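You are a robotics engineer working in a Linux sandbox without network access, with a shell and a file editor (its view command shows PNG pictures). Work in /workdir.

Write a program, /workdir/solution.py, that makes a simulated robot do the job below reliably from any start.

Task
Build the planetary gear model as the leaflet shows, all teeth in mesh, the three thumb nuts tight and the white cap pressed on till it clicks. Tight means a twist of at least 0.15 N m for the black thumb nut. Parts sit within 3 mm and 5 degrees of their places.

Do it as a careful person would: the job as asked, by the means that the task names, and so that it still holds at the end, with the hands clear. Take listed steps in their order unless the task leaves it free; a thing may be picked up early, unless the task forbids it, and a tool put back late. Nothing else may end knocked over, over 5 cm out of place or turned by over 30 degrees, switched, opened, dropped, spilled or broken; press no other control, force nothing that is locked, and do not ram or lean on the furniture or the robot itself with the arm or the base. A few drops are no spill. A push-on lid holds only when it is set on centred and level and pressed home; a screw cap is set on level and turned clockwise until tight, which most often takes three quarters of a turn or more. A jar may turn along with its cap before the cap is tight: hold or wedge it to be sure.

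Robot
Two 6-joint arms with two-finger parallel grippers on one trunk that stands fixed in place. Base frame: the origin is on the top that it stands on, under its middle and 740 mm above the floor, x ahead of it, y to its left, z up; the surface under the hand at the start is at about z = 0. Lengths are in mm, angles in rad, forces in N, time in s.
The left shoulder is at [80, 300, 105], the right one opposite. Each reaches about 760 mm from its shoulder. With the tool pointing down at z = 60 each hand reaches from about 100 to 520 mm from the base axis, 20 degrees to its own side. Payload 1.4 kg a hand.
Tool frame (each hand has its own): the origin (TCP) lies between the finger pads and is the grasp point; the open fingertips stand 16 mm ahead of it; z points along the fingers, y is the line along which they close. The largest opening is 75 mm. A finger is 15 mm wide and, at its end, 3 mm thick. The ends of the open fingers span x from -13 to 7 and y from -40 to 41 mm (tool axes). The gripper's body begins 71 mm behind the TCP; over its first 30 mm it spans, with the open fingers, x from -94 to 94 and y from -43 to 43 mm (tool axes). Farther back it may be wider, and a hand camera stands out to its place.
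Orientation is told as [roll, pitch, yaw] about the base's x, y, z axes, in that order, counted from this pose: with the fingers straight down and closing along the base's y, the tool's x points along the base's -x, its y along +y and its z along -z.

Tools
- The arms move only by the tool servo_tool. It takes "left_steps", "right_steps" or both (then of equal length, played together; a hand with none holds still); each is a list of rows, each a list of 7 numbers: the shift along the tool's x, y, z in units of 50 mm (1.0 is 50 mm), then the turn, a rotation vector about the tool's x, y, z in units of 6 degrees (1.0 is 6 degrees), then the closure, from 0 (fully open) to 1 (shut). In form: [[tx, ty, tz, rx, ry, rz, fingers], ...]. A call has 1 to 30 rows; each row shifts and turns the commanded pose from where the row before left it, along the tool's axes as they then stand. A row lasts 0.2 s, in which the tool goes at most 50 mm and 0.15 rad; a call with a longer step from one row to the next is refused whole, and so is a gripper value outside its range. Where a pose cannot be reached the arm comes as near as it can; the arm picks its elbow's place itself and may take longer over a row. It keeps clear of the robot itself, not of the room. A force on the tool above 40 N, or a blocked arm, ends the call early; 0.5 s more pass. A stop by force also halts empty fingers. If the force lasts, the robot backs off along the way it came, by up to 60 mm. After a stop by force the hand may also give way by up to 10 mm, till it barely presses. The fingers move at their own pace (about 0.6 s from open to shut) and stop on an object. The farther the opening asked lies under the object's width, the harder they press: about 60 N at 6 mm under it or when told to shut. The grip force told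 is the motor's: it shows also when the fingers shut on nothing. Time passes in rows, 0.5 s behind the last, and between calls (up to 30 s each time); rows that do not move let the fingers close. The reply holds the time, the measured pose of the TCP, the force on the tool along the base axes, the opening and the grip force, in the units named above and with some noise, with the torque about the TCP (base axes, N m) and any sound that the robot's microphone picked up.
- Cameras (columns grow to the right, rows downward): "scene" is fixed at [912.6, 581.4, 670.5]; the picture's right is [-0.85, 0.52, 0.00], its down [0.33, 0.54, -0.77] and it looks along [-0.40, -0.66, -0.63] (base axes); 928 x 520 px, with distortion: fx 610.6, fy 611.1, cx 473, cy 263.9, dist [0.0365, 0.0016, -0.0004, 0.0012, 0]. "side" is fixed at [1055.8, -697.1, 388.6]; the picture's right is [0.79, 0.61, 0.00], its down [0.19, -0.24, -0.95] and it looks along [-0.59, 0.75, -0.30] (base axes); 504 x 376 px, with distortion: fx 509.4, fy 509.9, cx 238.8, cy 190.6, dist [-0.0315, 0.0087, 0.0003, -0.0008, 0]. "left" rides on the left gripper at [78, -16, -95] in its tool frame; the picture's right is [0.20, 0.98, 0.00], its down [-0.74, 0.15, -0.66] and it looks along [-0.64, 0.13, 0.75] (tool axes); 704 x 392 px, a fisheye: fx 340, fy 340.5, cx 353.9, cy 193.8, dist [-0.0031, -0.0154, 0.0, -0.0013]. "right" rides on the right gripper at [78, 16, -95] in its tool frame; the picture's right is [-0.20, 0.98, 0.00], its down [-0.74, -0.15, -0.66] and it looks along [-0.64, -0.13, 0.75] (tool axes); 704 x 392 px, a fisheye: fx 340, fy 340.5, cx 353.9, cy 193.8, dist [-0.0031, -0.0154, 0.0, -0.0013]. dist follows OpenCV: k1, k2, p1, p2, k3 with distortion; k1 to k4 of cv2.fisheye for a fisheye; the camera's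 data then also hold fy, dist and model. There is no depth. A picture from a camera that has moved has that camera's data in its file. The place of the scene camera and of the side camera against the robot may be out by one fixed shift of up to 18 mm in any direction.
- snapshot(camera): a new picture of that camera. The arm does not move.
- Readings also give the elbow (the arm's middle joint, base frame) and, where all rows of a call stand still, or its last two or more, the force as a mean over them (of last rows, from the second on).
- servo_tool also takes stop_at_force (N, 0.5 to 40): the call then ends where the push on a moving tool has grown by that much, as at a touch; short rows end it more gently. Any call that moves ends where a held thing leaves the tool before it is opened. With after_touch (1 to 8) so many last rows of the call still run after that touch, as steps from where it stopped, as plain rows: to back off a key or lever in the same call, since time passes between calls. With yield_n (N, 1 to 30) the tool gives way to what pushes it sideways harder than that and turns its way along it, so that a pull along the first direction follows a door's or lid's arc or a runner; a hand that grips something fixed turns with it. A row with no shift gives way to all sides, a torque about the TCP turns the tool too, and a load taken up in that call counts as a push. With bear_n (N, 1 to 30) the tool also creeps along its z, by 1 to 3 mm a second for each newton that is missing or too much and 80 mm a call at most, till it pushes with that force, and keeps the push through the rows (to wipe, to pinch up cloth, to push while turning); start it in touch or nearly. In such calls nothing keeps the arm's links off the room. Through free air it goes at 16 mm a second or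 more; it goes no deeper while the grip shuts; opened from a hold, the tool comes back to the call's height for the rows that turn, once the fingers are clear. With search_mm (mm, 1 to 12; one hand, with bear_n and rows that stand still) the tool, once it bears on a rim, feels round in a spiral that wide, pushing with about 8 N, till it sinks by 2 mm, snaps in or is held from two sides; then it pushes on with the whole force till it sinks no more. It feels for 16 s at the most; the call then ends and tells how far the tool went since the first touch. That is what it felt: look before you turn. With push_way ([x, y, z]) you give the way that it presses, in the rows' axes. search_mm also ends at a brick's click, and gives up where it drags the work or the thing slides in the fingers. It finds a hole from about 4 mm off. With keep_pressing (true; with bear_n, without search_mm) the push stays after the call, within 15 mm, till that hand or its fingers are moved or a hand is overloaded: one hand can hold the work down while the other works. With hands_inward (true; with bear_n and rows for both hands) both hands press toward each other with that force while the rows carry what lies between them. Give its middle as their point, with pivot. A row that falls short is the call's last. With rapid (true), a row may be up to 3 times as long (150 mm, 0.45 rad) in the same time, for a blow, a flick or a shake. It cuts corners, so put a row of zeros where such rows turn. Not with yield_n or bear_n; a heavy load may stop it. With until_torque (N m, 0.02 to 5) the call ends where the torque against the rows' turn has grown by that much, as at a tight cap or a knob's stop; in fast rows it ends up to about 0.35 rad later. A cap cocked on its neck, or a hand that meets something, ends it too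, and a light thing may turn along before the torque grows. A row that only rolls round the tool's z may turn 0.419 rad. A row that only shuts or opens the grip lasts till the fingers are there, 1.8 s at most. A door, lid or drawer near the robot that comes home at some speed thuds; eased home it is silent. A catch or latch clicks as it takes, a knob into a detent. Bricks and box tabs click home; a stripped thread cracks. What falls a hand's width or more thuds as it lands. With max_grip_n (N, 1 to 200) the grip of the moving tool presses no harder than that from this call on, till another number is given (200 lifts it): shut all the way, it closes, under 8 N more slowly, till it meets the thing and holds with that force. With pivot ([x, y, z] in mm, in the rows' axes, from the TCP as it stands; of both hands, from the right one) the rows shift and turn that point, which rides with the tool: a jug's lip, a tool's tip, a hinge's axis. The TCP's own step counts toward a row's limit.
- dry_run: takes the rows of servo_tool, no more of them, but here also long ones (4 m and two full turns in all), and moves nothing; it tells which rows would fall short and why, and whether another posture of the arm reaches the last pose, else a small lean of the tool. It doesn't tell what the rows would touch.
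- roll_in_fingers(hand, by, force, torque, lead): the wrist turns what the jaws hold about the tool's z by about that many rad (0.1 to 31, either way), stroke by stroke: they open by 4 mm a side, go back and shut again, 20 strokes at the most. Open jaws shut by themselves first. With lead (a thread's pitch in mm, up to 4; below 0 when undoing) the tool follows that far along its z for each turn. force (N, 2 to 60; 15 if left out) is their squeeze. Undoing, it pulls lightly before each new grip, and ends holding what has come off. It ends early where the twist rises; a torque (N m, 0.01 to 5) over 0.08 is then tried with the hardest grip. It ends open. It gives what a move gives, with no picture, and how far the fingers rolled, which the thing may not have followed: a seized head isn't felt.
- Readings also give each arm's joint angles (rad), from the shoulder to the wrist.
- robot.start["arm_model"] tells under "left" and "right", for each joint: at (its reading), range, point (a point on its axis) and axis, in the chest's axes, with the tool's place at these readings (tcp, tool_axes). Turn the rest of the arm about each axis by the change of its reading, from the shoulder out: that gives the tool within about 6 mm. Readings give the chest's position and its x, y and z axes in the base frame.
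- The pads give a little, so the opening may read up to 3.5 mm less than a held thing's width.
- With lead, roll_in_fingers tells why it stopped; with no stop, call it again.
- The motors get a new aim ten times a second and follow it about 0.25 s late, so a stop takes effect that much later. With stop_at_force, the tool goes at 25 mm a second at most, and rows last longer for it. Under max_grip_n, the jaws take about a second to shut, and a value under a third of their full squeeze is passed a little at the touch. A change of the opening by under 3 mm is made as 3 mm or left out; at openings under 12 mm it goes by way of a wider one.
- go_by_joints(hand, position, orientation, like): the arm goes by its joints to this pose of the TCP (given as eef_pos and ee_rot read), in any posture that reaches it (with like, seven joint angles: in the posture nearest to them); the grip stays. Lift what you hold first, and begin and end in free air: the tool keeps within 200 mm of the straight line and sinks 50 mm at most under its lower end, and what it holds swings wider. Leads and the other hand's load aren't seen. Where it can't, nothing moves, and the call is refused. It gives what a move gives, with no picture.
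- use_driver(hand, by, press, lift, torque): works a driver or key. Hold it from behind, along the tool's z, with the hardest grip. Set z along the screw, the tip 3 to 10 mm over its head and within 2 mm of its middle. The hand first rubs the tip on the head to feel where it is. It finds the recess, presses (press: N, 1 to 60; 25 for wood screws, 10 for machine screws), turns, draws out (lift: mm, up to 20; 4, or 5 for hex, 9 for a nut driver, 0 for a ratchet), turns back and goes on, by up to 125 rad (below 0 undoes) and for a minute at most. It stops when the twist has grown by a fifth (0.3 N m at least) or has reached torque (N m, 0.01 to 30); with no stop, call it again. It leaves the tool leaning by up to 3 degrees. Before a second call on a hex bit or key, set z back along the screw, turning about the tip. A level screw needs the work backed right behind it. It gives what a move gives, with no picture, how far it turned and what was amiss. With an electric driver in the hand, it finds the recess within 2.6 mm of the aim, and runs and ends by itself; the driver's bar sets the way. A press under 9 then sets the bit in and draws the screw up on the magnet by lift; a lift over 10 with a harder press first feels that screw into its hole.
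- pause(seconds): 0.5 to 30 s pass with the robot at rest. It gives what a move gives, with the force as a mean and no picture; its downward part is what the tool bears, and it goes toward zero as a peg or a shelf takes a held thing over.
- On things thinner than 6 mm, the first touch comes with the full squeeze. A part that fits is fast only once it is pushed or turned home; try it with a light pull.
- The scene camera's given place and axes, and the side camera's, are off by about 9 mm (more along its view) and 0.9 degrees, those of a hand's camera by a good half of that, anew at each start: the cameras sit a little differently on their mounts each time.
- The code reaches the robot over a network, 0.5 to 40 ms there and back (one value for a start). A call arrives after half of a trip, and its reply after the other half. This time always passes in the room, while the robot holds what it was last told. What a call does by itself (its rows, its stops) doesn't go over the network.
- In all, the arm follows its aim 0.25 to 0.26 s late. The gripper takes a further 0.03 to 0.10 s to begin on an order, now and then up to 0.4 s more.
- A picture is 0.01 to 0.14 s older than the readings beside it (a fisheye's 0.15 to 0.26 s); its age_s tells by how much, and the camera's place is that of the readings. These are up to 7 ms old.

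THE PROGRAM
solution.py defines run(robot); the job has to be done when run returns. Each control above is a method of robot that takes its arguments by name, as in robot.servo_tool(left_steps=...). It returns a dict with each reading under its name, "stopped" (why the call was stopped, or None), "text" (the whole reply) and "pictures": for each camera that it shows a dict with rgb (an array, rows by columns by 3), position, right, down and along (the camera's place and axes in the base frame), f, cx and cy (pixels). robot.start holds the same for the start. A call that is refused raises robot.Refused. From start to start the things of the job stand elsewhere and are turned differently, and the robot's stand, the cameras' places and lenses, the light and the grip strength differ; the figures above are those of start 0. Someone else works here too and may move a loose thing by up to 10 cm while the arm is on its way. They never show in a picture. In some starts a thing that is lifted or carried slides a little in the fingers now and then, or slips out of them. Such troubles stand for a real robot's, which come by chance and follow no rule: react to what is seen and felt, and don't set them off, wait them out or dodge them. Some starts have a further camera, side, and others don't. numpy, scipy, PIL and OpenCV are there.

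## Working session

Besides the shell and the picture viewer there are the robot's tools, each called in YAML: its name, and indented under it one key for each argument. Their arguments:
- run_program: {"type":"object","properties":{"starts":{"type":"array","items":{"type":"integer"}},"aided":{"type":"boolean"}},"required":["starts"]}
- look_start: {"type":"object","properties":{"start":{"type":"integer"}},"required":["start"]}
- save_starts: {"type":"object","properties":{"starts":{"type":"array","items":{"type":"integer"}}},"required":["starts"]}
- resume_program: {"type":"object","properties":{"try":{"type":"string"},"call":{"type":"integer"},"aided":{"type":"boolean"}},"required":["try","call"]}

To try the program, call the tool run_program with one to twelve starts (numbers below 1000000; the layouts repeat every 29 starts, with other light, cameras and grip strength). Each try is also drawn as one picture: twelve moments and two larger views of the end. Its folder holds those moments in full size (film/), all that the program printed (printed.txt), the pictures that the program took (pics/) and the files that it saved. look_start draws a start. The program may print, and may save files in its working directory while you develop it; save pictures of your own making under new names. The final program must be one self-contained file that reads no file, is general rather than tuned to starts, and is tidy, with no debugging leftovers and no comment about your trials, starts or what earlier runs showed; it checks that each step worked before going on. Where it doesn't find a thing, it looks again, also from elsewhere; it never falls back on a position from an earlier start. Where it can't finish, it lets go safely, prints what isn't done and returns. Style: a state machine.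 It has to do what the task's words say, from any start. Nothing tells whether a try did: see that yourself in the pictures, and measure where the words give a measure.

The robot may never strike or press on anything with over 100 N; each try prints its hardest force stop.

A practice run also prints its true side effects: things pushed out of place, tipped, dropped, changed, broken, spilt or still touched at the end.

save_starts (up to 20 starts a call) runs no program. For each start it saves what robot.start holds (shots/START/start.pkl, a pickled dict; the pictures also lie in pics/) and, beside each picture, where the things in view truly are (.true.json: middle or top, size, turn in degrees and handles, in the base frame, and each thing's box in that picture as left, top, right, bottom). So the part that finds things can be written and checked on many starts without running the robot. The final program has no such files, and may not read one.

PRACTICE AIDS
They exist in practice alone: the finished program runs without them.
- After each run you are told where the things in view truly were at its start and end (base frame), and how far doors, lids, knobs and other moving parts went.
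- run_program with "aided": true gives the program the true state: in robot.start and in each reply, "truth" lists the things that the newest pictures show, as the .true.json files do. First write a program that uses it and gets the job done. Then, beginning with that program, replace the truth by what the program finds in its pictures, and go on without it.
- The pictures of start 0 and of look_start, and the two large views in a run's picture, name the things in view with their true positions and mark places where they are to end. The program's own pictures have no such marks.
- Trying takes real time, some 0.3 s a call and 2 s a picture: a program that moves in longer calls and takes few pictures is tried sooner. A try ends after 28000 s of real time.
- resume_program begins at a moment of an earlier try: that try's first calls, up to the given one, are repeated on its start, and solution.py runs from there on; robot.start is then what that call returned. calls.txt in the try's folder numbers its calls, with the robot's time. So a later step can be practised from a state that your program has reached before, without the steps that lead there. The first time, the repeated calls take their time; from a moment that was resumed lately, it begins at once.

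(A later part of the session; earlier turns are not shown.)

View /tmp/m.png

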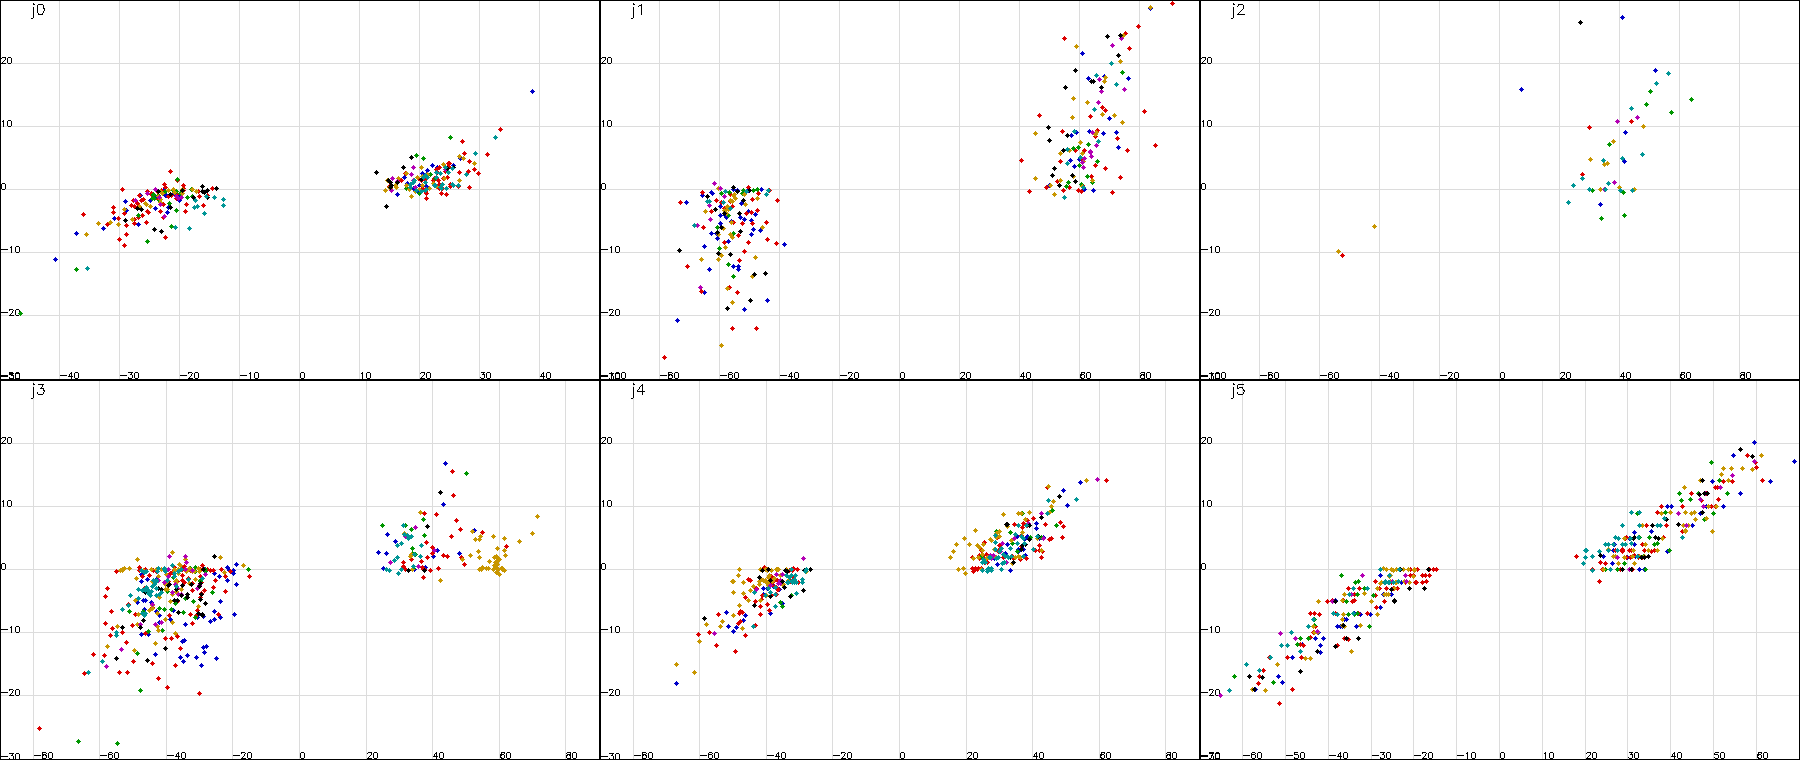

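```bash
cd /workdir; wc -l src/*.py; cat dev/build.sh; cat dev/sub.py; cat src/d_arm.py
```

```text
   88 src/a_geometry.py
  193 src/b_shapes.py
  218 src/c_vision.py
  337 src/d_arm.py
   80 src/e_parts.py
  625 src/f_builder.py
 1541 total
#!/bin/bash
cat /workdir/src/[a-z]_*.py > /workdir/dev/sol.py
def sub(path,old,new,n=1):
    path={'a':'a_geometry','b':'b_shapes','c':'c_vision','d':'d_arm','e':'e_parts','f':'f_builder'}.get(path) and '/workdir/src/%s.py'%{'a':'a_geometry','b':'b_shapes','c':'c_vision','d':'d_arm','e':'e_parts','f':'f_builder'}[path] or path
    s=open(path).read(); assert s.count(old)>=1,(path,old); assert n!=1 or s.count(old)==1,('many',old); open(path,'w').write(s.replace(old,new))
# ---------------------------------------------------------------- one arm

JOINTS = [0, 1, 3, 4, 5, 6]                                      # the third of the seven readings is fixed
STIFFNESS = np.array([70.0, 70.0, 60.0, 20.0, 12.0, 12.0])       # N m / rad
DRAG = np.array([6.0, 22.0, 18.0, 21.0, 16.0, 12.0]) / 1000      # a moving joint trails its command by this
SAG = np.array([0.0, 5.0, 5.0, 0.0, 0.0, 0.0]) / 1000            # the joint's weight pulls it this far
BREAKAWAY = np.array([13.0, 52.0, 38.0, 30.0, 28.0, 21.0]) / 1000  # the least one-row pulse that moves a joint
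PULSE_GAIN = np.array([0.5, 0.9, 0.9, 0.55, 0.6, 0.55])          # motion for each rad of pulse beyond that
LONGEST_TAP = np.array([30, 18, 18, 30, 30, 30]) / 1000          # the most that one pulse is asked to do
SCATTER = np.array([1.2, 4.0, 8.0, 2.2, 2.0, 1.5]) / 1000         # how much the motion of one pulse varies
PLAY = np.array([3.0, 1.5, 1.5, 3.0, 3.0, 3.0]) / 1000           # what no calibration tells of a joint
STRETCHED = 0.62                                                  # below this the elbow is too straight to work with
FOLDED = np.array([0.0, -0.35, 1.45, 1.25, 1.57, 0.0])            # the hand drawn in, above the leaflet
PARKED, ACROSS = -0.9, 1.5                                        # the folded arm swung outwards or inwards
FINGERTIP = np.array([5.5, 0.0, 18.3])                            # the leaning fingers' lowest point
TURNING_DRAG = 0.12                                               # N m that the joints' friction shows in a turn
OPEN = 75.0
ROW_UNITS = np.repeat([50, 6 * DEG], 3)
GRAIN = np.repeat([0.1, 0.001], 3)                                # rows count in whole steps of this size


class Arm:
    """One arm, with what its camera has shown of where the hand truly is.

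    errors holds the shift of the arm's base (3), the joints' offsets (6) and the step from the
    camera's nominal mount to its true one (6).
    """

    def __init__(self, robot, side):
        self.robot, self.side = robot, side
        model, chest = robot.start["arm_model"][side], np.array(robot.start["chest position"])
        self.zero = np.array(model["at"])[JOINTS]
        self.limits = np.array(model["range"])[JOINTS]
        self.pivots = np.array(model["point"])[JOINTS] + chest
        self.spindles = np.array(model["axis"])[JOINTS]
        self.spindles /= norm(self.spindles, axis=1, keepdims=True)
        self.tip = frame(model["tcp"] + chest, Rotation.from_matrix(np.transpose(model["tool_axes"])).as_matrix())
        s = self.outwards = 1 if side == "left" else -1
        axes = [[0.2017 * s, -0.7392, -0.6426], [0.9794, 0.1527 * s, 0.1319 * s], [0, -0.656, 0.7548]]
        self.mount = frame((78, -16 * s, -95), Rotation.from_matrix(axes).as_matrix())
        self.errors = np.zeros(15)
        self.cover = np.diag(np.square([22, 22, 5] + [2.5 * DEG] * 6 + [6] * 3 + [0.6 * DEG] * 3))
        self.breakaway = np.array([BREAKAWAY, BREAKAWAY])
        self.balance, self.heard = 1.0, ""
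        self.read(robot.start)
        self.aim, self.command = self.joints, self.chain(self.joints)[0]
        self.closure = 1 - min(self.opening / OPEN, 1)

    # -- kinematics

    def chain(self, joints):
        """The tool's pose by the nominal model, and its Jacobian."""
        pose, pivots, spindles = np.eye(4), [], []
        for pivot, spindle, angle in zip(self.pivots, self.spindles, joints - self.zero):
            pivots.append(carry(pose, pivot))
            spindles.append(pose[:3, :3] @ spindle)
            axes = turned(spindle * angle)
            pose = pose @ frame(pivot - axes @ pivot, axes)
        pose = pose @ self.tip
        return pose, np.hstack([np.cross(spindles, pose[:3, 3] - pivots), spindles]).T

    def tool_at(self, joints, errors=None):
        errors = self.errors if errors is None else errors
        return frame(errors[:3]) @ self.chain(joints + errors[3:9])[0]

    def camera_at(self, joints, errors=None):
        errors = self.errors if errors is None else errors
        return self.tool_at(joints, errors) @ nudged(self.mount, errors[9:])

    @property
    def tool(self):
        return self.tool_at(self.joints)

    def miss(self, goal, joints):
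        """Shift and turn from the tool to the goal, and the Jacobian there."""
        pose, jacobian = self.chain(joints + self.errors[3:9])
        return np.r_[goal[:3, 3] - pose[:3, 3] - self.errors[:3], turn_of(goal[:3, :3] @ pose[:3, :3].T)], jacobian

    def joints_for(self, goal, near=None):
        joints = np.array(self.aim if near is None else near)
        scale = np.array([1, 1, 1, 200, 200, 200])
        for _ in range(50):
            miss, jacobian = self.miss(goal, joints)
            miss, jacobian = miss * scale, jacobian * scale[:, None]
            if norm(miss) < 1e-3:
                return self.limits.mean(1) + wrap(joints - self.limits.mean(1))
            step = np.linalg.solve(jacobian.T @ jacobian + 0.01 * np.eye(6), jacobian.T @ miss)
            joints += step * min(1, 0.3 / np.abs(step).max())
        raise Trouble(f"the {self.side} arm cannot reach {goal[:3, 3].round()}")

    def room(self, goal):
        """How far from its limit the tightest joint would be at this pose."""
        try:
            joints = self.joints_for(goal, self.zero)
        except Trouble:
            return -1.0
        return min((joints - self.limits[:, 0]).min(), (self.limits[:, 1] - joints).min(), 0.55 * (joints[2] - STRETCHED))

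    def eased(self, goal):
        """The pose, leaning outwards as much more as the arm needs to reach it."""
        across = self.bearing_to(goal[:3, 3]) + np.pi / 2
        for lean in np.arange(0, 40, 2) * DEG:
            pose = swung(goal, goal[:3, 3], polar(-lean, across))
            if self.room(pose) > 0.03:
                return pose
        raise Trouble(f"the {self.side} arm cannot reach {goal[:3, 3].round()}")

    def bearing_to(self, place):
        way = place[:2] - self.pivots[0, :2] - self.errors[:2]
        return np.arctan2(way[1], way[0])

    # -- readings and commands

    def read(self, reply):
        rough = np.array(reply[f"{self.side}_joint angles"])[JOINTS]
        pose, jacobian = self.chain(rough)
        rows = jacobian[:3]
        gap = reply[f"{self.side}_eef_pos"] - pose[:3, 3]
        self.joints = rough + rows.T @ np.linalg.solve(rows @ rows.T + 200 ** 2 * np.eye(3), gap)
        self.opening = reply[f"{self.side}_gripper_width"]
        self.squeeze = reply[f"{self.side}_gripper_force"]
        self.force = np.array(reply[f"{self.side}_force"])
        self.moment = np.array(reply[f"{self.side}_moment"])
        self.heard += str(reply.get("heard", ""))

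    def play(self, path, opening=None, **options):
        """Commands the joint vectors of the path, a row each, with more rows where a step is too long."""
        if opening is not None:
            self.closure = float(np.clip(1 - opening / OPEN, 0, 1))
        longest = np.array([45, 0.135]) * (3 if options.get("rapid") else 1)
        aims = [self.aim]
        for joints in np.clip(path, self.limits[:, 0] + 0.003, self.limits[:, 1] - 0.003):
            step = step_between(self.chain(aims[-1])[0], self.chain(joints)[0])
            pieces = int(max(norm(step[:3]) / longest[0], norm(step[3:]) / longest[1])) + 1
            aims += list(np.linspace(aims[-1], joints, pieces + 1)[1:])
        for start in range(1, len(aims), 30):
            rows = []
            for self.aim in aims[start:start + 30]:
                step = np.round(step_between(self.command, self.chain(self.aim)[0]) / GRAIN) * GRAIN
                self.command = nudged(self.command, step)
                rows.append([*(step / ROW_UNITS).tolist(), self.closure])
            reply = self.robot.servo_tool(**{f"{self.side}_steps": rows}, **options)
            self.read(reply)
            if reply["stopped"]:
                self.aim, self.command = self.joints, self.chain(self.joints)[0]
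                raise Trouble(f"the {self.side} arm was stopped: {reply['stopped']}")

    def wait(self, seconds=0.5):
        self.read(self.robot.pause(seconds=seconds))

    def path_to(self, goal, stride, start=None):
        """Joint vectors along the straight line from the tool to the goal."""
        joints = self.joints if start is None else start
        pose = self.tool_at(joints)
        step = step_between(pose, goal)
        count = int(max(norm(step[:3]) / stride, norm(step[3:]) / (stride / 280))) + 1
        path = []
        for share in np.arange(1, count + 1) / count:
            joints = self.joints_for(nudged(pose, step * share), joints)
            path.append(joints)
        return path

    def lead(self, path):
        """The commands that make the joints keep to the path in spite of their friction."""
        ways = np.diff([self.joints] + list(path), axis=0)
        sense = np.clip((0.5 * ways + 0.1 * ways.sum(0)) / 0.002, -1, 1)
        return list(path + sense * DRAG - SAG)

    def move(self, *goals, stride=30, opening=None):
        """Goes through the goals in straight lines and lets the joints rest at the last."""
        path = []
        for goal in goals:
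            path += self.path_to(goal, stride, path[-1] if path else None)
        commands = self.lead(path)
        self.play(commands + [commands[-1], path[-1] - SAG], opening)

    def swing(self, poses, opening):
        """Sets the fingers and then goes briskly through the poses, a row each."""
        path = []
        for pose in poses:
            path.append(self.joints_for(pose, path[-1] if path else self.joints))
        commands = self.lead(path)
        self.play([self.aim] + commands + [commands[-1], path[-1] - SAG], opening, rapid=True)

    def travel(self, goal, height, opening=None):
        """Goes up to the height, across, and down to the goal."""
        corners = [raised(pose, height - pose[2, 3]) for pose in (self.tool, goal) if pose[2, 3] < height - 5]
        self.move(*[self.eased(pose) for pose in corners + [goal]], opening=opening)

    def fold(self, swing):
        """Draws the arm in and swings it about its base."""
        self.play([np.r_[self.aim[0], FOLDED[1:]]] + [np.r_[swing, FOLDED[1:]]] * 2)

    def bend_for(self, joints, point, force):
        """How far the command must lie beyond the joints for the tool to press down at the point."""
        pose, jacobian = self.chain(joints + self.errors[3:9])
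        lever = point - pose[:3, 3] - self.errors[:3]
        return jacobian.T @ np.r_[-UP, np.cross(lever, -UP)] * force / 1000 / STIFFNESS

    def press(self, goal, point, force):
        """Presses straight down at the point, with the given force once the tool is at the goal."""
        joints = self.joints_for(goal, self.joints)
        command = joints - SAG + self.bend_for(joints, point, force)
        try:
            self.play(list(np.linspace(self.aim, command, 9)[1:]) + [command] * 4)
        except Trouble:
            pass                    # a hard press ends as a blocked arm
        self.relax()

    def relax(self):
        """Takes back the command to where the joints are."""
        for _ in range(2):
            self.play(list(np.linspace(self.aim, self.joints - SAG, 3)[1:]))

    def twist(self, middle, angle, torque):
        """Turns what the fingers hold slowly clockwise about an upright axis; tells whether it met the torque."""
        path = []
        for share in np.arange(1, 17) / 16:
            path.append(self.joints_for(swung(self.tool, middle, -share * angle * UP), path[-1] if path else self.joints))
        try:
            self.play(self.lead(path), until_torque=torque)
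        except Trouble as stop:
            if "torque" not in str(stop):
                raise
            return True
        return self.moment[2] > torque + TURNING_DRAG

    def miss_below(self, goal, point):
        """The miss and the Jacobian of a point of the tool, as they would be after a drop by the shoulder alone."""
        miss, jacobian = self.miss(goal, self.joints)
        shift, drop = np.eye(6), np.eye(6)
        shift[:3, 3:] = np.cross(goal[:3, :3] @ point, np.eye(3))
        shoulder = shift @ jacobian[:, 1]
        drop[:, 2] = -shoulder / shoulder[2]
        drop[2, 2] = 1
        return drop @ shift @ miss, drop @ shift @ jacobian

    def settle(self, goal, across, heights, tilt=1.2 * DEG, yaw=1.2 * DEG, point=(0, 0, 0), tries=12, wary=False):
        """Taps the joints, which stick, with short pulses till the point hovers between the heights over the goal.

        If wary, it ends as soon as the point has sunk below the goal or something is heard.
        """
        scale, heard = 1 / np.array([across, across, np.ptp(heights) / 2, tilt, tilt, yaw]), self.heard
        for taps in range(tries):
            miss, jacobian = self.miss_below(goal, point)
            if wary and taps and (miss[2] > 0.5 or self.heard != heard):
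                return False
            miss[2] += np.mean(heights)
            miss, jacobian = miss * scale, jacobian * scale[:, None]
            if max(norm(miss[:2]), abs(miss[2]), np.abs(miss[3:]).max()) < 1:
                return True
            self.tap(self.likeliest_step(miss, jacobian))
        return False

    def tap(self, step):
        """Moves the joints by about the step, and learns how hard each has to be tapped."""
        side, before = (step > 0).astype(int), self.joints
        wanted = np.minimum(0.85 * np.abs(step), LONGEST_TAP)
        size = self.breakaway[side, range(6)] + wanted / PULSE_GAIN
        self.play([before - SAG + np.sign(step) * size, before - SAG + 0.5 * step], rapid=True)
        short = wanted - np.sign(step) * (self.joints - before)
        learnt = np.clip(0.5 * short / PULSE_GAIN, -0.007, 0.004) + 0.05 * BREAKAWAY * (short > 0.6 * wanted)
        self.breakaway[side, range(6)] += learnt * (step != 0)
        self.breakaway = np.clip(self.breakaway, 0.5 * BREAKAWAY, 1.6 * BREAKAWAY + 0.004)

    @staticmethod
    def likeliest_step(miss, jacobian):
        """The step, of as few joints as may be, that most likely leaves each part of the miss under one."""
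        def solved(moving):
            step = np.zeros(6)
            step[moving] = np.linalg.lstsq(jacobian[:, moving], miss, rcond=None)[0]
            return step

        def risk(step):
            doubt = np.hypot(norm(jacobian * (SCATTER * (step != 0) + 0.15 * np.abs(step)), axis=1), 0.15)
            left = np.maximum(np.abs(miss - jacobian @ step) - 0.7, 0)
            return np.sum(0.5 * (left / doubt) ** 2 + np.log1p(doubt ** 2) / 2 + left)

        return min((solved((choice >> np.arange(6)) % 2 == 1) for choice in range(1, 64)), key=risk)

    def lower(self, depth, force):
        """Lowers the tool by the shoulder alone, which keeps it on its line, and leans on what it meets."""
        rest, lever = self.joints - SAG, -self.chain(self.joints)[1][2, 1]
        leads = np.linspace(DRAG[1], 1.5 * DRAG[1] + depth / lever + force * lever / 1000 / STIFFNESS[1], 6)
        self.play([rest + lead * np.eye(6)[1] for lead in (*leads, leads[-1])])

    def grip(self, opening, force=200):
        self.play([self.aim] * (6 if force < 200 else 2), opening, max_grip_n=force)

    # -- the hand's camera

    def look(self, blank=True):
        self.wait()
        picture = self.robot.snapshot(camera=self.side)["pictures"][self.side]
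        view = View(picture, self.camera_at(self.joints), self.balance)
        if blank:
            view.blank_fingers(self.tool, self.opening)
        return view

    def learn(self, effect, expected, fit, prior):
        """Corrects the errors by a fit that was made with the given prior covariance."""
        gain = self.cover @ effect.T @ inv(prior)
        self.errors = self.errors + gain @ step_between(expected, fit.pose)
        self.cover = self.cover - gain @ (prior - fit.cover) @ gain.T

    def effect(self, pose, camera_at):
        """How a fixed thing seems to move with each of the errors."""
        camera = camera_at(self.errors)
        return np.array([step_between(pose, camera @ inv(camera_at(self.errors + step)) @ pose)
                         for step in np.eye(15) * 1e-4]).T / 1e-4

    def find_plate(self, view, stack, plate, others=()):
        """Finds the plate, whose pose is the world's anchor, with what is on it, and learns the arm's errors."""
        effect = self.effect(plate, lambda errors: self.camera_at(self.joints, errors))
        play = effect[:, 3:9] * PLAY
        for slack in (1, 25):
            prior = effect @ self.cover @ effect.T + slack * (play @ play.T + spread(0.5, 0.5, 0.1 * DEG, 0.1 * DEG))
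            fit = view.track(stack, plate, prior, others, tries=4 if prior[0, 0] > 25 else 1)
            if fit.support > 0.55 and fit.count > 50:
                self.learn(effect, plate, fit, prior)
                camera = self.camera_at(self.joints)
                seen, view.pose = camera @ inv(view.pose) @ fit.pose, camera
                return seen
        return None

    def find_fingers(self):
        """Learns how the camera sits on the hand from the outline of the open fingers."""
        view, tool = self.look(blank=False), self.tool
        effect = self.effect(tool, lambda errors: tool @ nudged(self.mount, errors[9:]))
        prior = effect @ self.cover @ effect.T + spread(0.1, 0.1, 0.3 * DEG, 0.3 * DEG)
        fit = view.track(OPEN_FINGERS, tool, prior, tries=4)
        if fit.support < 0.8:
            return False
        self.learn(effect, tool, fit, prior)
        return True
```

```bash
cd /workdir; sed -n 1,330p src/f_builder.py
```

```text
# ---------------------------------------------------------------- the work, as a state machine

TRAVEL = 122.0            # at this height of the TCP, what the fingers hold clears everything on the board
ASIDE = 130.0             # how far the leaflet is slid out of the working arm's way
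STROKE = 155.0            # the longest slide with one pinch
SLOPE = (LEAFLET_TOP - LEAFLET_FOOT) / norm(LEAFLET_TOP - LEAFLET_FOOT)
PATIENCE = 6              # so many mishaps with one part, or apart from the parts, end the work
ROUND_NUT = 34.0          # the fingers' opening between two strokes on a nut

# A part that stays on top of a gate is tried again like this: ahead and sideways (mm), and turned (in twists).
FEELS = [(0, 0, 0), (0, 0, 0), (0, 0, 1.5), (0, 0, -1.5), (-0.8, 0, 0), (0.8, 0, 0), (0, 0.8, 0), (0, -0.8, 0)]


def hand_pose(place, heading, lean):
    return frame(place, hand_axes(heading * DEG, lean * DEG))


def heading_of(tool):
    return np.arctan2(-tool[0, 1], tool[1, 1])


def grasp_pose(part, middle, heading, lean):
    """The tool's pose for holding the part whose underside's middle is given."""
    axes = hand_axes(heading, lean)
    return frame(carry(upright(middle, heading), part.hold - (3, 0, 0)) - axes @ FINGERTIP, axes)


def on_level(pose, eye, height):
    """The upright pose at the given height that lies on the line of sight to the pose."""
    way = pose[:3, 3] - eye
    return upright(eye + way * (height - eye[2]) / way[2], yaw_of(pose))


def apart(first, second):
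    """The level distance between two poses."""
    return norm(first[:2, 3] - second[:2, 3])


def ready_pose(arm):
    return hand_pose((400, arm.outwards * 300, 150), 0, 15)


class Builder:
    """Each state is a method that returns the next state."""

    def __init__(self, robot):
        self.robot = robot
        self.arms = [Arm(robot, "right"), Arm(robot, "left")]
        self.practised = []       # the arms that have learnt their errors close to the plate
        self.steps = leaflet_steps()
        self.built = []           # (part, pose on the plate)
        self.loose = []           # (part, pose) of what waits on the board
        self.places = []          # poses to look at for a part that is missing
        self.plate = self.scene_camera = self.leaflet = self.leaflet_home = None
        self.balance = 1.0
        self.arm = self.job = None
        self.spot = self.turn = self.lean = None    # where the part lies; the hand's turn and lean on it
        self.held = None          # the part's pose in the tool's frame
        self.base = None          # the plate's pose by the hand's newest picture
        self.yaw = None           # the turn that the part is to have on the plate
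        self.engaged = False      # whether the part may be stuck on its slot, and so must not be lifted
        self.misses = self.mishaps = 0

    def advance(self, state):
        """Runs one state; after a mishap, tells where to go on."""
        try:
            return state()
        except (Trouble, self.robot.Refused) as trouble:
            print(f"{state.__name__}: {trouble}")
        if state in (self.survey, self.calibrate, self.take_stock, self.change_arms, self.look_round, self.tidy_up):
            self.mishaps += 1
            if self.mishaps < PATIENCE:
                return state
        else:
            self.job.failures += 1
            if self.job.failures <= PATIENCE + 1:
                return self.recover
        return self.report

    # -- the fixed camera

    def scene(self):
        return View(self.robot.snapshot(camera="scene")["pictures"]["scene"], self.scene_camera, self.balance)

    def stack(self, without=None):
        """The plate with what is on it."""
        return Stack([(PLATE, np.eye(4))] + [(part.shape, pose) for part, pose in self.built if pose is not without])

    def survey(self):
        """Finds the plate, which from then on is the anchor for all cameras and both arms."""
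        view = self.scene()
        spots = view.scan(PLATE_BLOB, np.array([450, 0, BOARD + PLATE_TOP]), (200, 320), 8, 100)
        fits = [view.track(PLATE, spot @ upright((0, 0, 0), turn), spread(6, 8, DEG, 5 * DEG))
                for spot in spots[:2] for turn in np.arange(4) * np.pi / 2]
        if not fits or max(fit.support for fit in fits) < 0.7:
            raise Trouble("the plate is not in the scene picture")
        seen = max(fits, key=lambda fit: fit.support).pose
        self.plate = on_level(seen, view.pose[:3, 3], BOARD + PLATE_TOP)
        self.scene_camera = self.plate @ inv(seen) @ view.pose
        self.balance = view.balance_on(seen)
        return self.calibrate

    def calibrate(self):
        """Shows each hand's camera its own fingers and then the plate from several sides."""
        for arm in self.arms:
            s, sightings = arm.outwards, 0
            if arm.joints[1] < 0:
                self.unfold(arm)
            arm.move(hand_pose((330, s * 400, 130), s * 20, 0), hand_pose((250, s * 450, 80), s * 38, -5))
            if not (arm.find_fingers() or arm.find_fingers()):
                raise Trouble(f"the {arm.side} camera does not show the fingers")
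            arm.move(hand_pose((330, s * 400, 140), s * 20, 10))
            for x, y, z, heading, lean in ((420, 220, 110, 60, 28), (470, 190, 105, 85, 33), (380, 180, 120, 45, 23)):
                arm.move(hand_pose((x, s * y, z), -s * heading, lean))
                view = arm.look()
                seen = arm.find_plate(view, self.stack(), self.plate)
                if seen is not None:
                    arm.balance, sightings = view.balance_on(seen), sightings + 1
            arm.move(ready_pose(arm))
            if sightings < 2:
                raise Trouble(f"the {arm.side} camera does not show the plate")
            arm.fold(PARKED)
        self.leaflet = self.leaflet_home = self.find_leaflet(self.scene())
        return self.take_stock

    def find_leaflet(self, view, near=None):
        guesses = [near] if near is not None else view.scan(LEAFLET_BLOB, np.array([280, 0, 0]), (96, 240), 8, 60)[:3]
        fits = [view.track(LEAFLET, guess, spread(10, 4, 0.7 * DEG, 3 * DEG), tries=3) for guess in guesses]
        if not fits or max(fit.support for fit in fits) < 0.6:
            if near is None:
                raise Trouble("the leaflet is not in the scene picture")
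            return self.find_leaflet(view)
        return on_level(max(fits, key=lambda fit: fit.support).pose, view.pose[:3, 3], 0)

    def gap_to_plate(self, place):
        return np.abs(carry(inv(self.plate), place)[:2]).max() - 88

    def take_stock(self):
        """Notes where the parts that are still wanted lie."""
        view, self.loose = self.scene(), []
        for part in sorted(PARTS, key=lambda part: -part.radius):
            wanted = sum(job.part is part for step in self.steps for job in step)
            middle = np.r_[self.plate[:2, 3] + (25, 0), BOARD + part.rest]
            spots = view.scan(part.blob, middle, (175, 480), 3 if part.radius < 20 else 5, 2 * part.radius)
            spots = [spot for spot in spots if self.gap_to_plate(spot[:3, 3]) > part.radius - 8
                     and all(apart(spot, place) > part.radius + other.radius - 8 for other, place in self.loose)]
            self.loose += [(part, spot) for spot in spots[:wanted]]
        return self.choose_job

    def look_round(self):
        """For a part that is missing: first the fixed camera looks again, then the hands, all over the board."""
        self.job.searches += 1
        if self.job.searches > 2:
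            print(f"no {self.job.part.name} is to be found")
            return self.tidy_up
        if self.job.searches == 2:
            self.places = [upright((*self.plate[:2, 3] + (x, y), BOARD)) for y in (-330, -170, 170, 330) for x in (-50, 90)]
            return self.choose_job
        if self.arm:
            self.withdraw(0)
        self.take_stock()
        if self.arm:
            self.unfold(self.arm)
        return self.choose_job

    # -- the leaflet's stand, which is in the way of either arm

    def slide_leaflet(self, arm, goal):
        """Pinches the leaflet's top edge and slides its stand along the board to the goal."""
        s = arm.outwards
        arm.fold(ACROSS)
        self.leaflet = self.find_leaflet(self.scene(), self.leaflet)
        way = np.clip(goal[1, 3] - self.leaflet[1, 3], -STROKE, STROKE)
        goal = frame((0, self.leaflet[1, 3] + way - goal[1, 3], 0)) @ goal
        along = s * 35 - way / 2 - self.leaflet[1, 3]
        pinch = frame(LEAFLET_TOP - 10 * SLOPE + (0, np.clip(along, -150, 150), 0),
                      turned([0, np.arctan2(SLOPE[0], SLOPE[2]), 0]) @ hand_axes(-s * 90 * DEG, 35 * DEG))
        arm.move(self.leaflet @ frame(65 * SLOPE) @ pinch)
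        try:
            arm.move(self.leaflet @ pinch, stride=15)
            arm.settle(self.leaflet @ pinch, 3, (-3, 3), 2 * DEG, 2 * DEG, tries=4)
            arm.grip(0, 40)
            if arm.opening > 1.2:
                self.leaflet = self.find_leaflet(self.scene(), self.leaflet)
                pinch = inv(self.leaflet) @ arm.tool
                ahead = frame((0, self.leaflet[1, 3] - goal[1, 3], 0)) @ goal
                arm.move(raised(ahead @ pinch, 4), raised(goal @ pinch, 4), goal @ pinch, stride=10)
                self.leaflet = goal
        finally:
            arm.grip(OPEN)
            arm.move(frame(65 * SLOPE) @ arm.tool, stride=15)
            arm.play([np.r_[ACROSS, FOLDED[1:]]])
            arm.fold(0)
        self.leaflet = self.find_leaflet(self.scene(), self.leaflet)

    def bring_leaflet(self, arm, y):
        goal = upright((self.leaflet_home[0, 3] + 12, y, 0), yaw_of(self.leaflet_home))
        self.leaflet = self.find_leaflet(self.scene(), self.leaflet)
        for _ in range(4):
            if apart(self.leaflet, goal) > 22:
                self.slide_leaflet(arm, goal)
        if apart(self.leaflet, goal) > 30:
            raise Trouble("the leaflet's stand does not slide")

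    def withdraw(self, swing):
        """Takes the working arm up and away from the board."""
        if self.arm.joints[1] > 0:
            self.arm.travel(ready_pose(self.arm), TRAVEL, OPEN)
        self.arm.fold(swing)

    @staticmethod
    def unfold(arm):
        arm.fold(0)
        arm.play([arm.joints_for(ready_pose(arm))])

    def change_arms(self):
        """Parks one arm and makes room for the other, which then learns its errors close to the plate."""
        arm = self.arm_for(self.spot)
        if self.arm:
            self.withdraw(PARKED)
        self.arm, s = arm, arm.outwards
        self.bring_leaflet(arm, -s * ASIDE)
        self.unfold(arm)
        if arm not in self.practised:
            for x, y, z, heading, lean in ((0, 0, 120, 35, 30), (30, 45, 115, -10, 30), (-10, 0, 115, 70, 33)):
                arm.move(arm.eased(hand_pose((*self.plate[:2, 3] + (x, s * y), z), -s * heading, lean)))
                arm.find_plate(arm.look(), self.stack(), self.plate)
            self.practised.append(arm)
        return self.find_part

    # -- choosing, finding and taking a part

    def arm_for(self, spot):
        aside = spot[1, 3] - self.plate[1, 3]
        return self.arm if self.arm and abs(aside) < 100 else self.arms[int(aside > 0)]

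    def choose_job(self):
        self.steps = [step for step in self.steps if step]
        if not self.steps:
            return self.tidy_up
        if self.job not in self.steps[0]:
            self.job, self.places = self.steps[0][0], []
        spots = [spot for part, spot in self.loose if part is self.job.part] or self.places
        if not spots:
            return self.look_round
        self.spot = min(spots, key=lambda spot: (self.arm_for(spot) is not (self.arm or self.arms[0]),
                                                 apart(spot, self.plate)))
        self.loose = [(part, spot) for part, spot in self.loose if spot is not self.spot]
        self.places = [place for place in self.places if place is not self.spot]
        arm = self.arm_for(self.spot)
        if self.job.part is A_BEARING and not self.job.looks:
            self.job = min(self.steps[0], key=lambda job: norm(carry(self.plate, (*job.slot, 0)) - arm.pivots[0]))
        return self.find_part if arm is self.arm else self.change_arms

    def at_slot(self, pose, within):
        return apart(pose, self.plate @ self.job.at(0)) < within

    def slot_heading(self):
        """The hand's heading at the slot: of those that the job allows, the nearest to the arm's own."""
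        bearing = self.arm.bearing_to(carry(self.plate, (*self.job.slot, 0)))
        if self.job.headings is None:
            return bearing
        turns = wrap(self.job.headings + yaw_of(self.plate) - bearing)
        return bearing + turns[np.abs(turns).argmin()]

    def pick_headings(self):
        """The hand's headings at the part, first those where the open fingers have the most room."""
        part, bearing = self.job.part, self.arm.bearing_to(self.spot[:3, 3])
        if part is THE_CARRIER:
            return [bearing + wrap(yaw_of(self.spot) - bearing, 120 * DEG)]
        if self.at_slot(self.spot, 10):
            return [self.slot_heading()]
        others = self.loose + [(other, self.plate @ pose) for other, pose in self.built]

        def crowding(heading):
            fingers = carry(upright(self.spot[:3, 3], heading), part.hold + np.outer((1, -1), (0, part.width / 2 + 13, 0)))
            gaps = [norm(finger[:2] - pose[:2, 3]) - other.radius for finger in fingers for other, pose in others]
            if self.spot[2, 3] < BOARD + PLATE_TOP / 2:
                gaps += [self.gap_to_plate(finger) for finger in fingers]
            return max(0, 14 - min(gaps, default=14)) + 4 * abs(heading - bearing)

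        return sorted(bearing + np.arange(-75, 76, 15) * DEG, key=crowding)

    def plan_grasp(self):
        """Chooses the hand's turn on the part, and the least lean that leaves the arm room there and at the slot."""
        job, heading = self.job, self.slot_heading()
        swing = {THE_WHEEL: 30, A_PLANET: 9}.get(job.part, 4) * DEG
        top = carry(self.plate, (*job.slot, job.gates[0].height + 5))
        for pick in self.pick_headings():
            poses = [(self.spot[:3, 3] + 10 * UP, pick), (top, heading - swing), (top, heading + swing)]
            for room, lean in product((0.14, 0.05), np.arange(20, 45) * DEG):
                if all(self.arm.room(grasp_pose(job.part, place, way, lean)) > room for place, way in poses):
                    self.turn, self.lean = pick - yaw_of(self.spot), lean
                    return
        raise Trouble(f"the {job.part.name} is out of the {self.arm.side} arm's reach")

    def grasp_at(self, height):
        return grasp_pose(self.job.part, self.spot[:3, 3] + height * UP, yaw_of(self.spot) + self.turn, self.lean)

    def guesses(self, view):
        """Poses where the part may be, the likeliest first: on its slot, or lying about on some level."""
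        job, part = self.job, self.job.part
        if self.at_slot(self.spot, 60):
            for height in np.arange(job.seat, job.gates[0].height + 4, 5):
                yield self.plate @ job.at(height)
        for level in dict.fromkeys((BOARD + part.rest, BOARD, 0, BOARD + PLATE_TOP)):
            spots = view.scan(part.blob, np.r_[self.spot[:2, 3], level], (129, 129), 3, 2 * part.radius)
            yield from sorted(spots, key=lambda spot: apart(spot, self.spot))[:4]

    def make_out(self, view):
        """The pose of a part of the wanted kind, not yet built in, that the picture shows."""
        part, eye = self.job.part, view.pose[:3, 3]
        done = [self.plate @ pose for other, pose in self.built if other is part]
        for guess in self.guesses(view):
            fit = view.track(part.shape, guess, spread(4, 3, 0.4 * DEG, 5 * DEG), [(self.stack(), self.plate)],
                             part is THE_CARRIER)
            if (fit.support > 0.7 and fit.count > 24
                    and all(apart(on_level(fit.pose, eye, pose[2, 3]), pose) > part.radius for pose in done)):
                return upright(fit.pose[:3, 3], yaw_of(fit.pose))
        return None

    def find_part(self):
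        """Looks for the part from above the place where it is thought to be."""
        arm, job = self.arm, self.job
        job.looks += 1
        if job.looks > 4 * PATIENCE:
            print(f"the {job.part.name} cannot be got hold of")
            return self.tidy_up
        self.plan_grasp()
        by_plate = self.gap_to_plate(self.spot[:3, 3]) < 10
```

```bash
cd /workdir; sed -n 331,640p src/f_builder.py
```

```text
        arm.travel(self.grasp_at(100 - self.spot[2, 3] if by_plate else 50), TRAVEL, OPEN)
        view = arm.look()
        if by_plate:
            arm.find_plate(view, self.stack(), self.plate)
        found = self.make_out(view)
        if found is None:
            return self.choose_job
        moved, self.spot = apart(found, self.spot), found
        self.loose = [(part, spot) for part, spot in self.loose if part is not job.part or apart(spot, found) > 20]
        if self.arm_for(found) is not arm:
            return self.change_arms
        return self.take_part if moved < 20 else self.find_part

    def take_part(self):
        arm, job, part = self.arm, self.job, self.job.part
        self.plan_grasp()
        on_plate = self.gap_to_plate(self.spot[:3, 3]) < 0
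        arm.move(self.grasp_at(14), stride=10, opening=min(OPEN, part.width + (14 if on_plate else 22)))
        fit = arm.look().track(part.shape, self.spot, spread(2, 2, 0.4 * DEG, 2 * DEG), [(self.stack(), self.plate)])
        if fit.support < 0.55:
            return self.find_part
        self.spot = upright(fit.pose[:3, 3], yaw_of(fit.pose))
        arm.move(self.grasp_at(6), stride=4)
        if part.hold[2] > 0 or self.spot[2, 3] > BOARD + 4:
            arm.settle(self.grasp_at(0), 1.2, (-1, 1), yaw=2 * DEG, point=FINGERTIP)
        else:
            arm.settle(self.grasp_at(0), 1.2, (1, 7), yaw=2 * DEG, point=FINGERTIP)
            arm.lower(1 - arm.miss(self.grasp_at(0), arm.joints)[0][2], 1)
        self.held = inv(arm.tool) @ self.spot
        self.engaged = self.at_slot(self.spot, 4) and self.spot[2, 3] < self.plate[2, 3] + job.gates[-1].height - 1
        arm.grip(0, part.squeeze)
        if self.engaged:
            self.yaw = yaw_of(inv(self.plate) @ self.spot)
            self.sight()
            return self.push_home
        arm.heard = ""
        arm.move(raised(arm.tool, 12), stride=6)
        self.see_held(arm.look(), self.plate, 2.5)
        return self.carry_part

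    def see_held(self, view, plate, doubt):
        """Measures how the part sits in the fingers."""
        arm, part = self.arm, self.job.part
        if abs(arm.opening + 1 - part.width) < 4:
            for size, least in ((doubt, 0.6), (3 * doubt, 0.5), (6, 0.5)):
                fit = view.track(part.shape, arm.tool @ self.held, spread(size, size, size * DEG, 2 * size * DEG),
                                 [(self.stack(), plate)])
                if fit.support > least:
                    self.held = inv(arm.tool) @ fit.pose
                    return
        raise Trouble(f"the {part.name} does not show in the fingers")

    # -- fitting it

    def tool_for(self, height, turn=0.0):
        """The tool's pose that has the held part at this height above its slot."""
        return self.base @ self.job.at(height, self.yaw + turn) @ inv(self.held)

    def offset(self):
        """Where the held part is: off the slot's axis (x, y) and above the plate (z)."""
        return carry(inv(self.base), (self.arm.tool @ self.held)[:3, 3]) - (*self.job.slot, 0)

    def gates_ahead(self):
        return [gate for gate in self.job.gates if self.offset()[2] > gate.height - gate.bite]

    def look_at_plate(self, pose):
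        """A picture in which the plate has been found; the job's part is at about the given pose."""
        view = self.arm.look()
        seen = self.arm.find_plate(view, self.stack(), self.plate, [(self.job.part.shape, pose)])
        if seen is None:
            raise Trouble("the plate does not show in the hand's picture")
        self.base = seen
        return view

    def sight(self):
        """Measures the plate and the held part in one picture."""
        view = self.look_at_plate(self.arm.tool @ self.held)
        self.see_held(view, self.base, 1)
        return view

    def free_yaw(self):
        """The part's turn on the plate when the hand has its heading at the slot."""
        return wrap(self.slot_heading() - heading_of(self.base @ inv(self.held)))

    def carry_part(self):
        self.base = self.plate
        self.yaw = self.free_yaw()
        self.arm.travel(self.tool_for(max(self.job.gates[0].height, STUD_TOP) + 14), TRAVEL)
        view = self.sight()
        self.yaw, self.misses = self.meshing_yaw(view, self.free_yaw()), 0
        return self.line_up

    def phase(self, view, kind, shape):
        """The turn, within one pitch of the shape's marks, of the gears of a kind that are on the plate."""
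        total = 0
        for pose in (pose for part, pose in self.built if part is kind):
            others = [(self.stack(pose), self.base), (self.job.part.shape, self.arm.tool @ self.held)]
            fit = view.track(shape, self.base @ pose, spread(0.4, 0.4, 0.3 * DEG, DEG), others, False, 0)
            total += fit.support * fit.count * np.exp(1j * shape.fold * yaw_of(inv(self.base) @ fit.pose))
        return np.angle(total) / shape.fold

    def meshing_yaw(self, view, yaw):
        """The turn nearest to the given one at which the held part fits those on the plate."""
        part = self.job.part
        if part is A_PLANET:
            return yaw + wrap(-self.phase(view, THE_SUN, SUN) - yaw, 24 * DEG)
        if part is THE_RING:
            return yaw + wrap(self.phase(view, A_PLANET, PLANET) / 3 + 4 * DEG - yaw, 8 * DEG)
        if part is THE_CARRIER:
            return yaw + wrap(-yaw, 120 * DEG)
        if part is THE_WHEEL:
            return yaw + wrap(self.phase(view, THE_SUN, SHANK) - yaw, 60 * DEG)
        return yaw

    def line_up(self):
        """Brings the part to hover just over the next gate, by sight."""
        arm, job = self.arm, self.job
        if self.gates_ahead() and self.offset()[2] > self.gates_ahead()[0].height + 15:
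            arm.move(self.tool_for(self.gates_ahead()[0].height + 9), stride=5)
            self.sight()
        if not self.gates_ahead():
            return self.push_home
        gate, feel = self.gates_ahead()[0], FEELS[self.misses]
        aside = frame(turned(heading_of(arm.tool) * UP) @ (*feel[:2], 0))
        for _ in range(4):
            goal = aside @ self.tool_for(gate.height, feel[2] * job.twist)
            settled = arm.settle(goal, gate.play, (2.5, 8), yaw=job.twist, point=self.held[:3, 3], wary=True)
            if settled and gate.play > 0.9:
                break
            self.sight()
            miss = arm.miss_below(aside @ self.tool_for(gate.height), self.held[:3, 3])[0]
            if gate not in self.gates_ahead():
                return self.line_up
            if norm(miss[:2]) < gate.play + 0.2:
                break
        return self.pass_gate

    def pass_gate(self):
        """Lowers the part with a light push; where it stays on top, it is tried again a little differently."""
        arm, job = self.arm, self.job
        gate = (self.gates_ahead() or job.gates[-1:])[0]
        arm.lower(self.offset()[2] - gate.height + gate.bite + 2, 3)
        arm.relax()
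        view = self.sight()
        if gate in self.gates_ahead() and not job.part.hold[:2].any():
            arm.press(raised(arm.tool, -2), (arm.tool @ self.held)[:3, 3], 8)
            view = self.sight()
        self.misses = self.misses + 1 if gate in self.gates_ahead() else 0
        if self.misses == len(FEELS):
            raise Trouble(f"the {job.part.name} does not go on")
        if self.misses and job.part in (A_PLANET, THE_RING):
            self.yaw = self.meshing_yaw(view, self.yaw)
        return self.line_up

    def push_home(self):
        """Pushes harder and harder till the part is down; the cap has to be heard to click."""
        arm, job = self.arm, self.job
        self.engaged = True
        seat = job.seat + (THREAD if job.part is A_NUT else 0)
        for force in job.pushes:
            arm.press(self.tool_for(min(seat, self.offset()[2])), carry(self.base, (*job.slot, seat)), force)
            self.sight()
            if job.part is THE_CAP:
                if self.offset()[2] < seat + 1.8 and ("snap" in arm.heard or "click" in arm.heard):
                    return self.let_go
            elif self.offset()[2] < seat + 1:
                return self.run_nut_down if job.part is A_NUT else self.let_go
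        if job.part in (THE_RING, THE_CARRIER):
            return self.let_go      # held at one side and loose on its seat, it may drop the rest of the way
        raise Trouble(f"the {job.part.name} does not go home")

    # -- a nut's strokes

    def nut_pose(self, height, turn):
        """The tool's pose round the nut, turned from the arm's own heading."""
        middle = carry(self.base, (*self.job.slot, height))
        return grasp_pose(A_NUT, middle, self.arm.bearing_to(middle) + turn, 35 * DEG)

    def run_nut_down(self):
        """Spins the nut down in brisk strokes, with a grip so light that it slips rather than strains the stud."""
        arm, job = self.arm, self.job
        height = min(self.offset()[2], job.seat + THREAD)
        half = max((half for half in np.arange(10, 39, 2) * DEG
                    if min(arm.room(self.nut_pose(height, turn)) for turn in (half, -half)) > 0.1), default=10 * DEG)
        shares = np.linspace(0, 1, int(2 * half / 0.24) + 2)[1:]
        arm.grip(ROUND_NUT)
        arm.move(self.nut_pose(height, 0), stride=10)
        trim, turn = np.zeros(3), 0.0
        while height > job.seat + 0.2:
            start, middle = self.nut_pose(height, half), carry(self.base, (*job.slot, height))
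            arm.swing([frame(share * trim) @ self.nut_pose(height, turn + share * (half - turn)) for share in shares],
                      ROUND_NUT)
            miss = arm.miss(start, arm.joints)[0][:3]
            trim += 0.6 * miss
            if norm(miss) > 3:
                arm.settle(start, 2, (-2, 2), 2 * DEG, 4 * DEG, FINGERTIP)
                miss = arm.miss(start, arm.joints)[0][:3]
            across = start[:3, 1]
            start = frame(across * (across @ miss) - miss) @ start
            arm.swing([swung(start, middle, -2 * half * share * UP) for share in shares], A_NUT.width - 2)
            height, turn = height - PITCH * half / np.pi, -half
        return self.tighten_nut

    def tighten_nut(self):
        """Slow strokes with the full grip, till two in a row meet the torque."""
        arm, job, half, stops = self.arm, self.job, 25 * DEG, 0
        for _ in range(30):
            arm.grip(ROUND_NUT)
            arm.move(self.nut_pose(job.seat, half), stride=20)
            arm.settle(self.nut_pose(job.seat, half), 1.2, (-1.2, 1.2), 2 * DEG, 4 * DEG, FINGERTIP)
            arm.grip(0)
            self.held = inv(arm.tool) @ self.base @ job.at(job.seat)
            if abs(arm.opening + 1 - A_NUT.width) > 4:
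                raise Trouble("the thumb nut is not in the fingers")
            stops = stops + 1 if arm.twist(carry(self.base, (*job.slot, job.seat)), 2 * half, TIGHT) else 0
            arm.relax()
            if stops == 2:
                return self.let_go
        raise Trouble("the thumb nut does not get tight")

    # -- letting go

    def release(self):
        """Opens the fingers and raises them; tells where the part was."""
        arm = self.arm
        pose = arm.tool if self.held is None else arm.tool @ self.held
        arm.grip(max(arm.opening, self.job.part.width + 10))
        self.spot, self.held, self.engaged = upright(pose[:3, 3], yaw_of(pose)), None, False
        arm.move(arm.eased(raised(arm.tool, 25)), stride=6)

    def let_go(self):
        """Lets go, and sees that the part stays at its place."""
        job, shape = self.job, self.job.part.shape
        self.release()
        view = self.look_at_plate(self.spot)
        home = job.at(job.seat, yaw_of(inv(self.base) @ self.spot))
        fit = view.track(shape, self.base @ home, spread(1, 2, DEG, 3 * DEG), [(self.stack(), self.base)],
                         job.part is THE_CARRIER)
        off = step_between(self.base @ home, fit.pose)
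        if fit.support < 0.5 or norm(off[:2]) > 2.5 or off[2] > 1.5 or norm(off[3:5]) > 4 * DEG:
            raise Trouble(f"the {job.part.name} does not sit at its place")
        self.built.append((job.part, job.at(job.seat)))
        self.steps[0].remove(job)
        return self.choose_job

    def put_back(self):
        """Lowers the held part to where it was taken from."""
        arm, goal = self.arm, self.spot @ inv(self.held)
        if apart(arm.tool, goal) > 10:
            arm.travel(raised(goal, 14), TRAVEL)
        arm.settle(goal, 3, (1, 9), 3 * DEG, 5 * DEG, tries=5)
        arm.lower(1 - arm.miss(goal, arm.joints)[0][2], 1)

    def recover(self):
        """After a mishap with a part: carries it again, or lets go of it and takes it afresh from where it is."""
        arm, job = self.arm, self.job
        arm.relax()
        if self.held is not None and arm.opening > 3 and not self.engaged:
            if job.failures % 2 and job.failures < PATIENCE and abs(arm.opening + 1 - job.part.width) < 4:
                return self.carry_part
            self.put_back()
        spot, lost = self.spot, self.held is not None
        self.release()
        if not lost:
            self.spot = spot
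        elif not self.at_slot(self.spot, 10):
            self.spot[2, 3] = BOARD
        return self.find_part if job.failures < PATIENCE else self.tidy_up

    # -- the end

    def tidy_up(self):
        """Puts the leaflet back and takes the hands away."""
        if self.arm:
            self.withdraw(0)
            self.bring_leaflet(self.arm, self.leaflet_home[1, 3])
            self.arm.fold(PARKED)
        return self.report

    def report(self):
        left = [job.part.name for step in self.steps for job in step]
        print(f"Not done: {', '.join(left)}." if left else "The model is built.")
        for arm in self.arms:
            if arm.closure > 0:
                try:
                    arm.grip(OPEN)
                except (Trouble, self.robot.Refused) as trouble:
                    print(trouble)


def run(robot):
    builder = Builder(robot)
    state = builder.survey
    while state:
        state = builder.advance(state)
```

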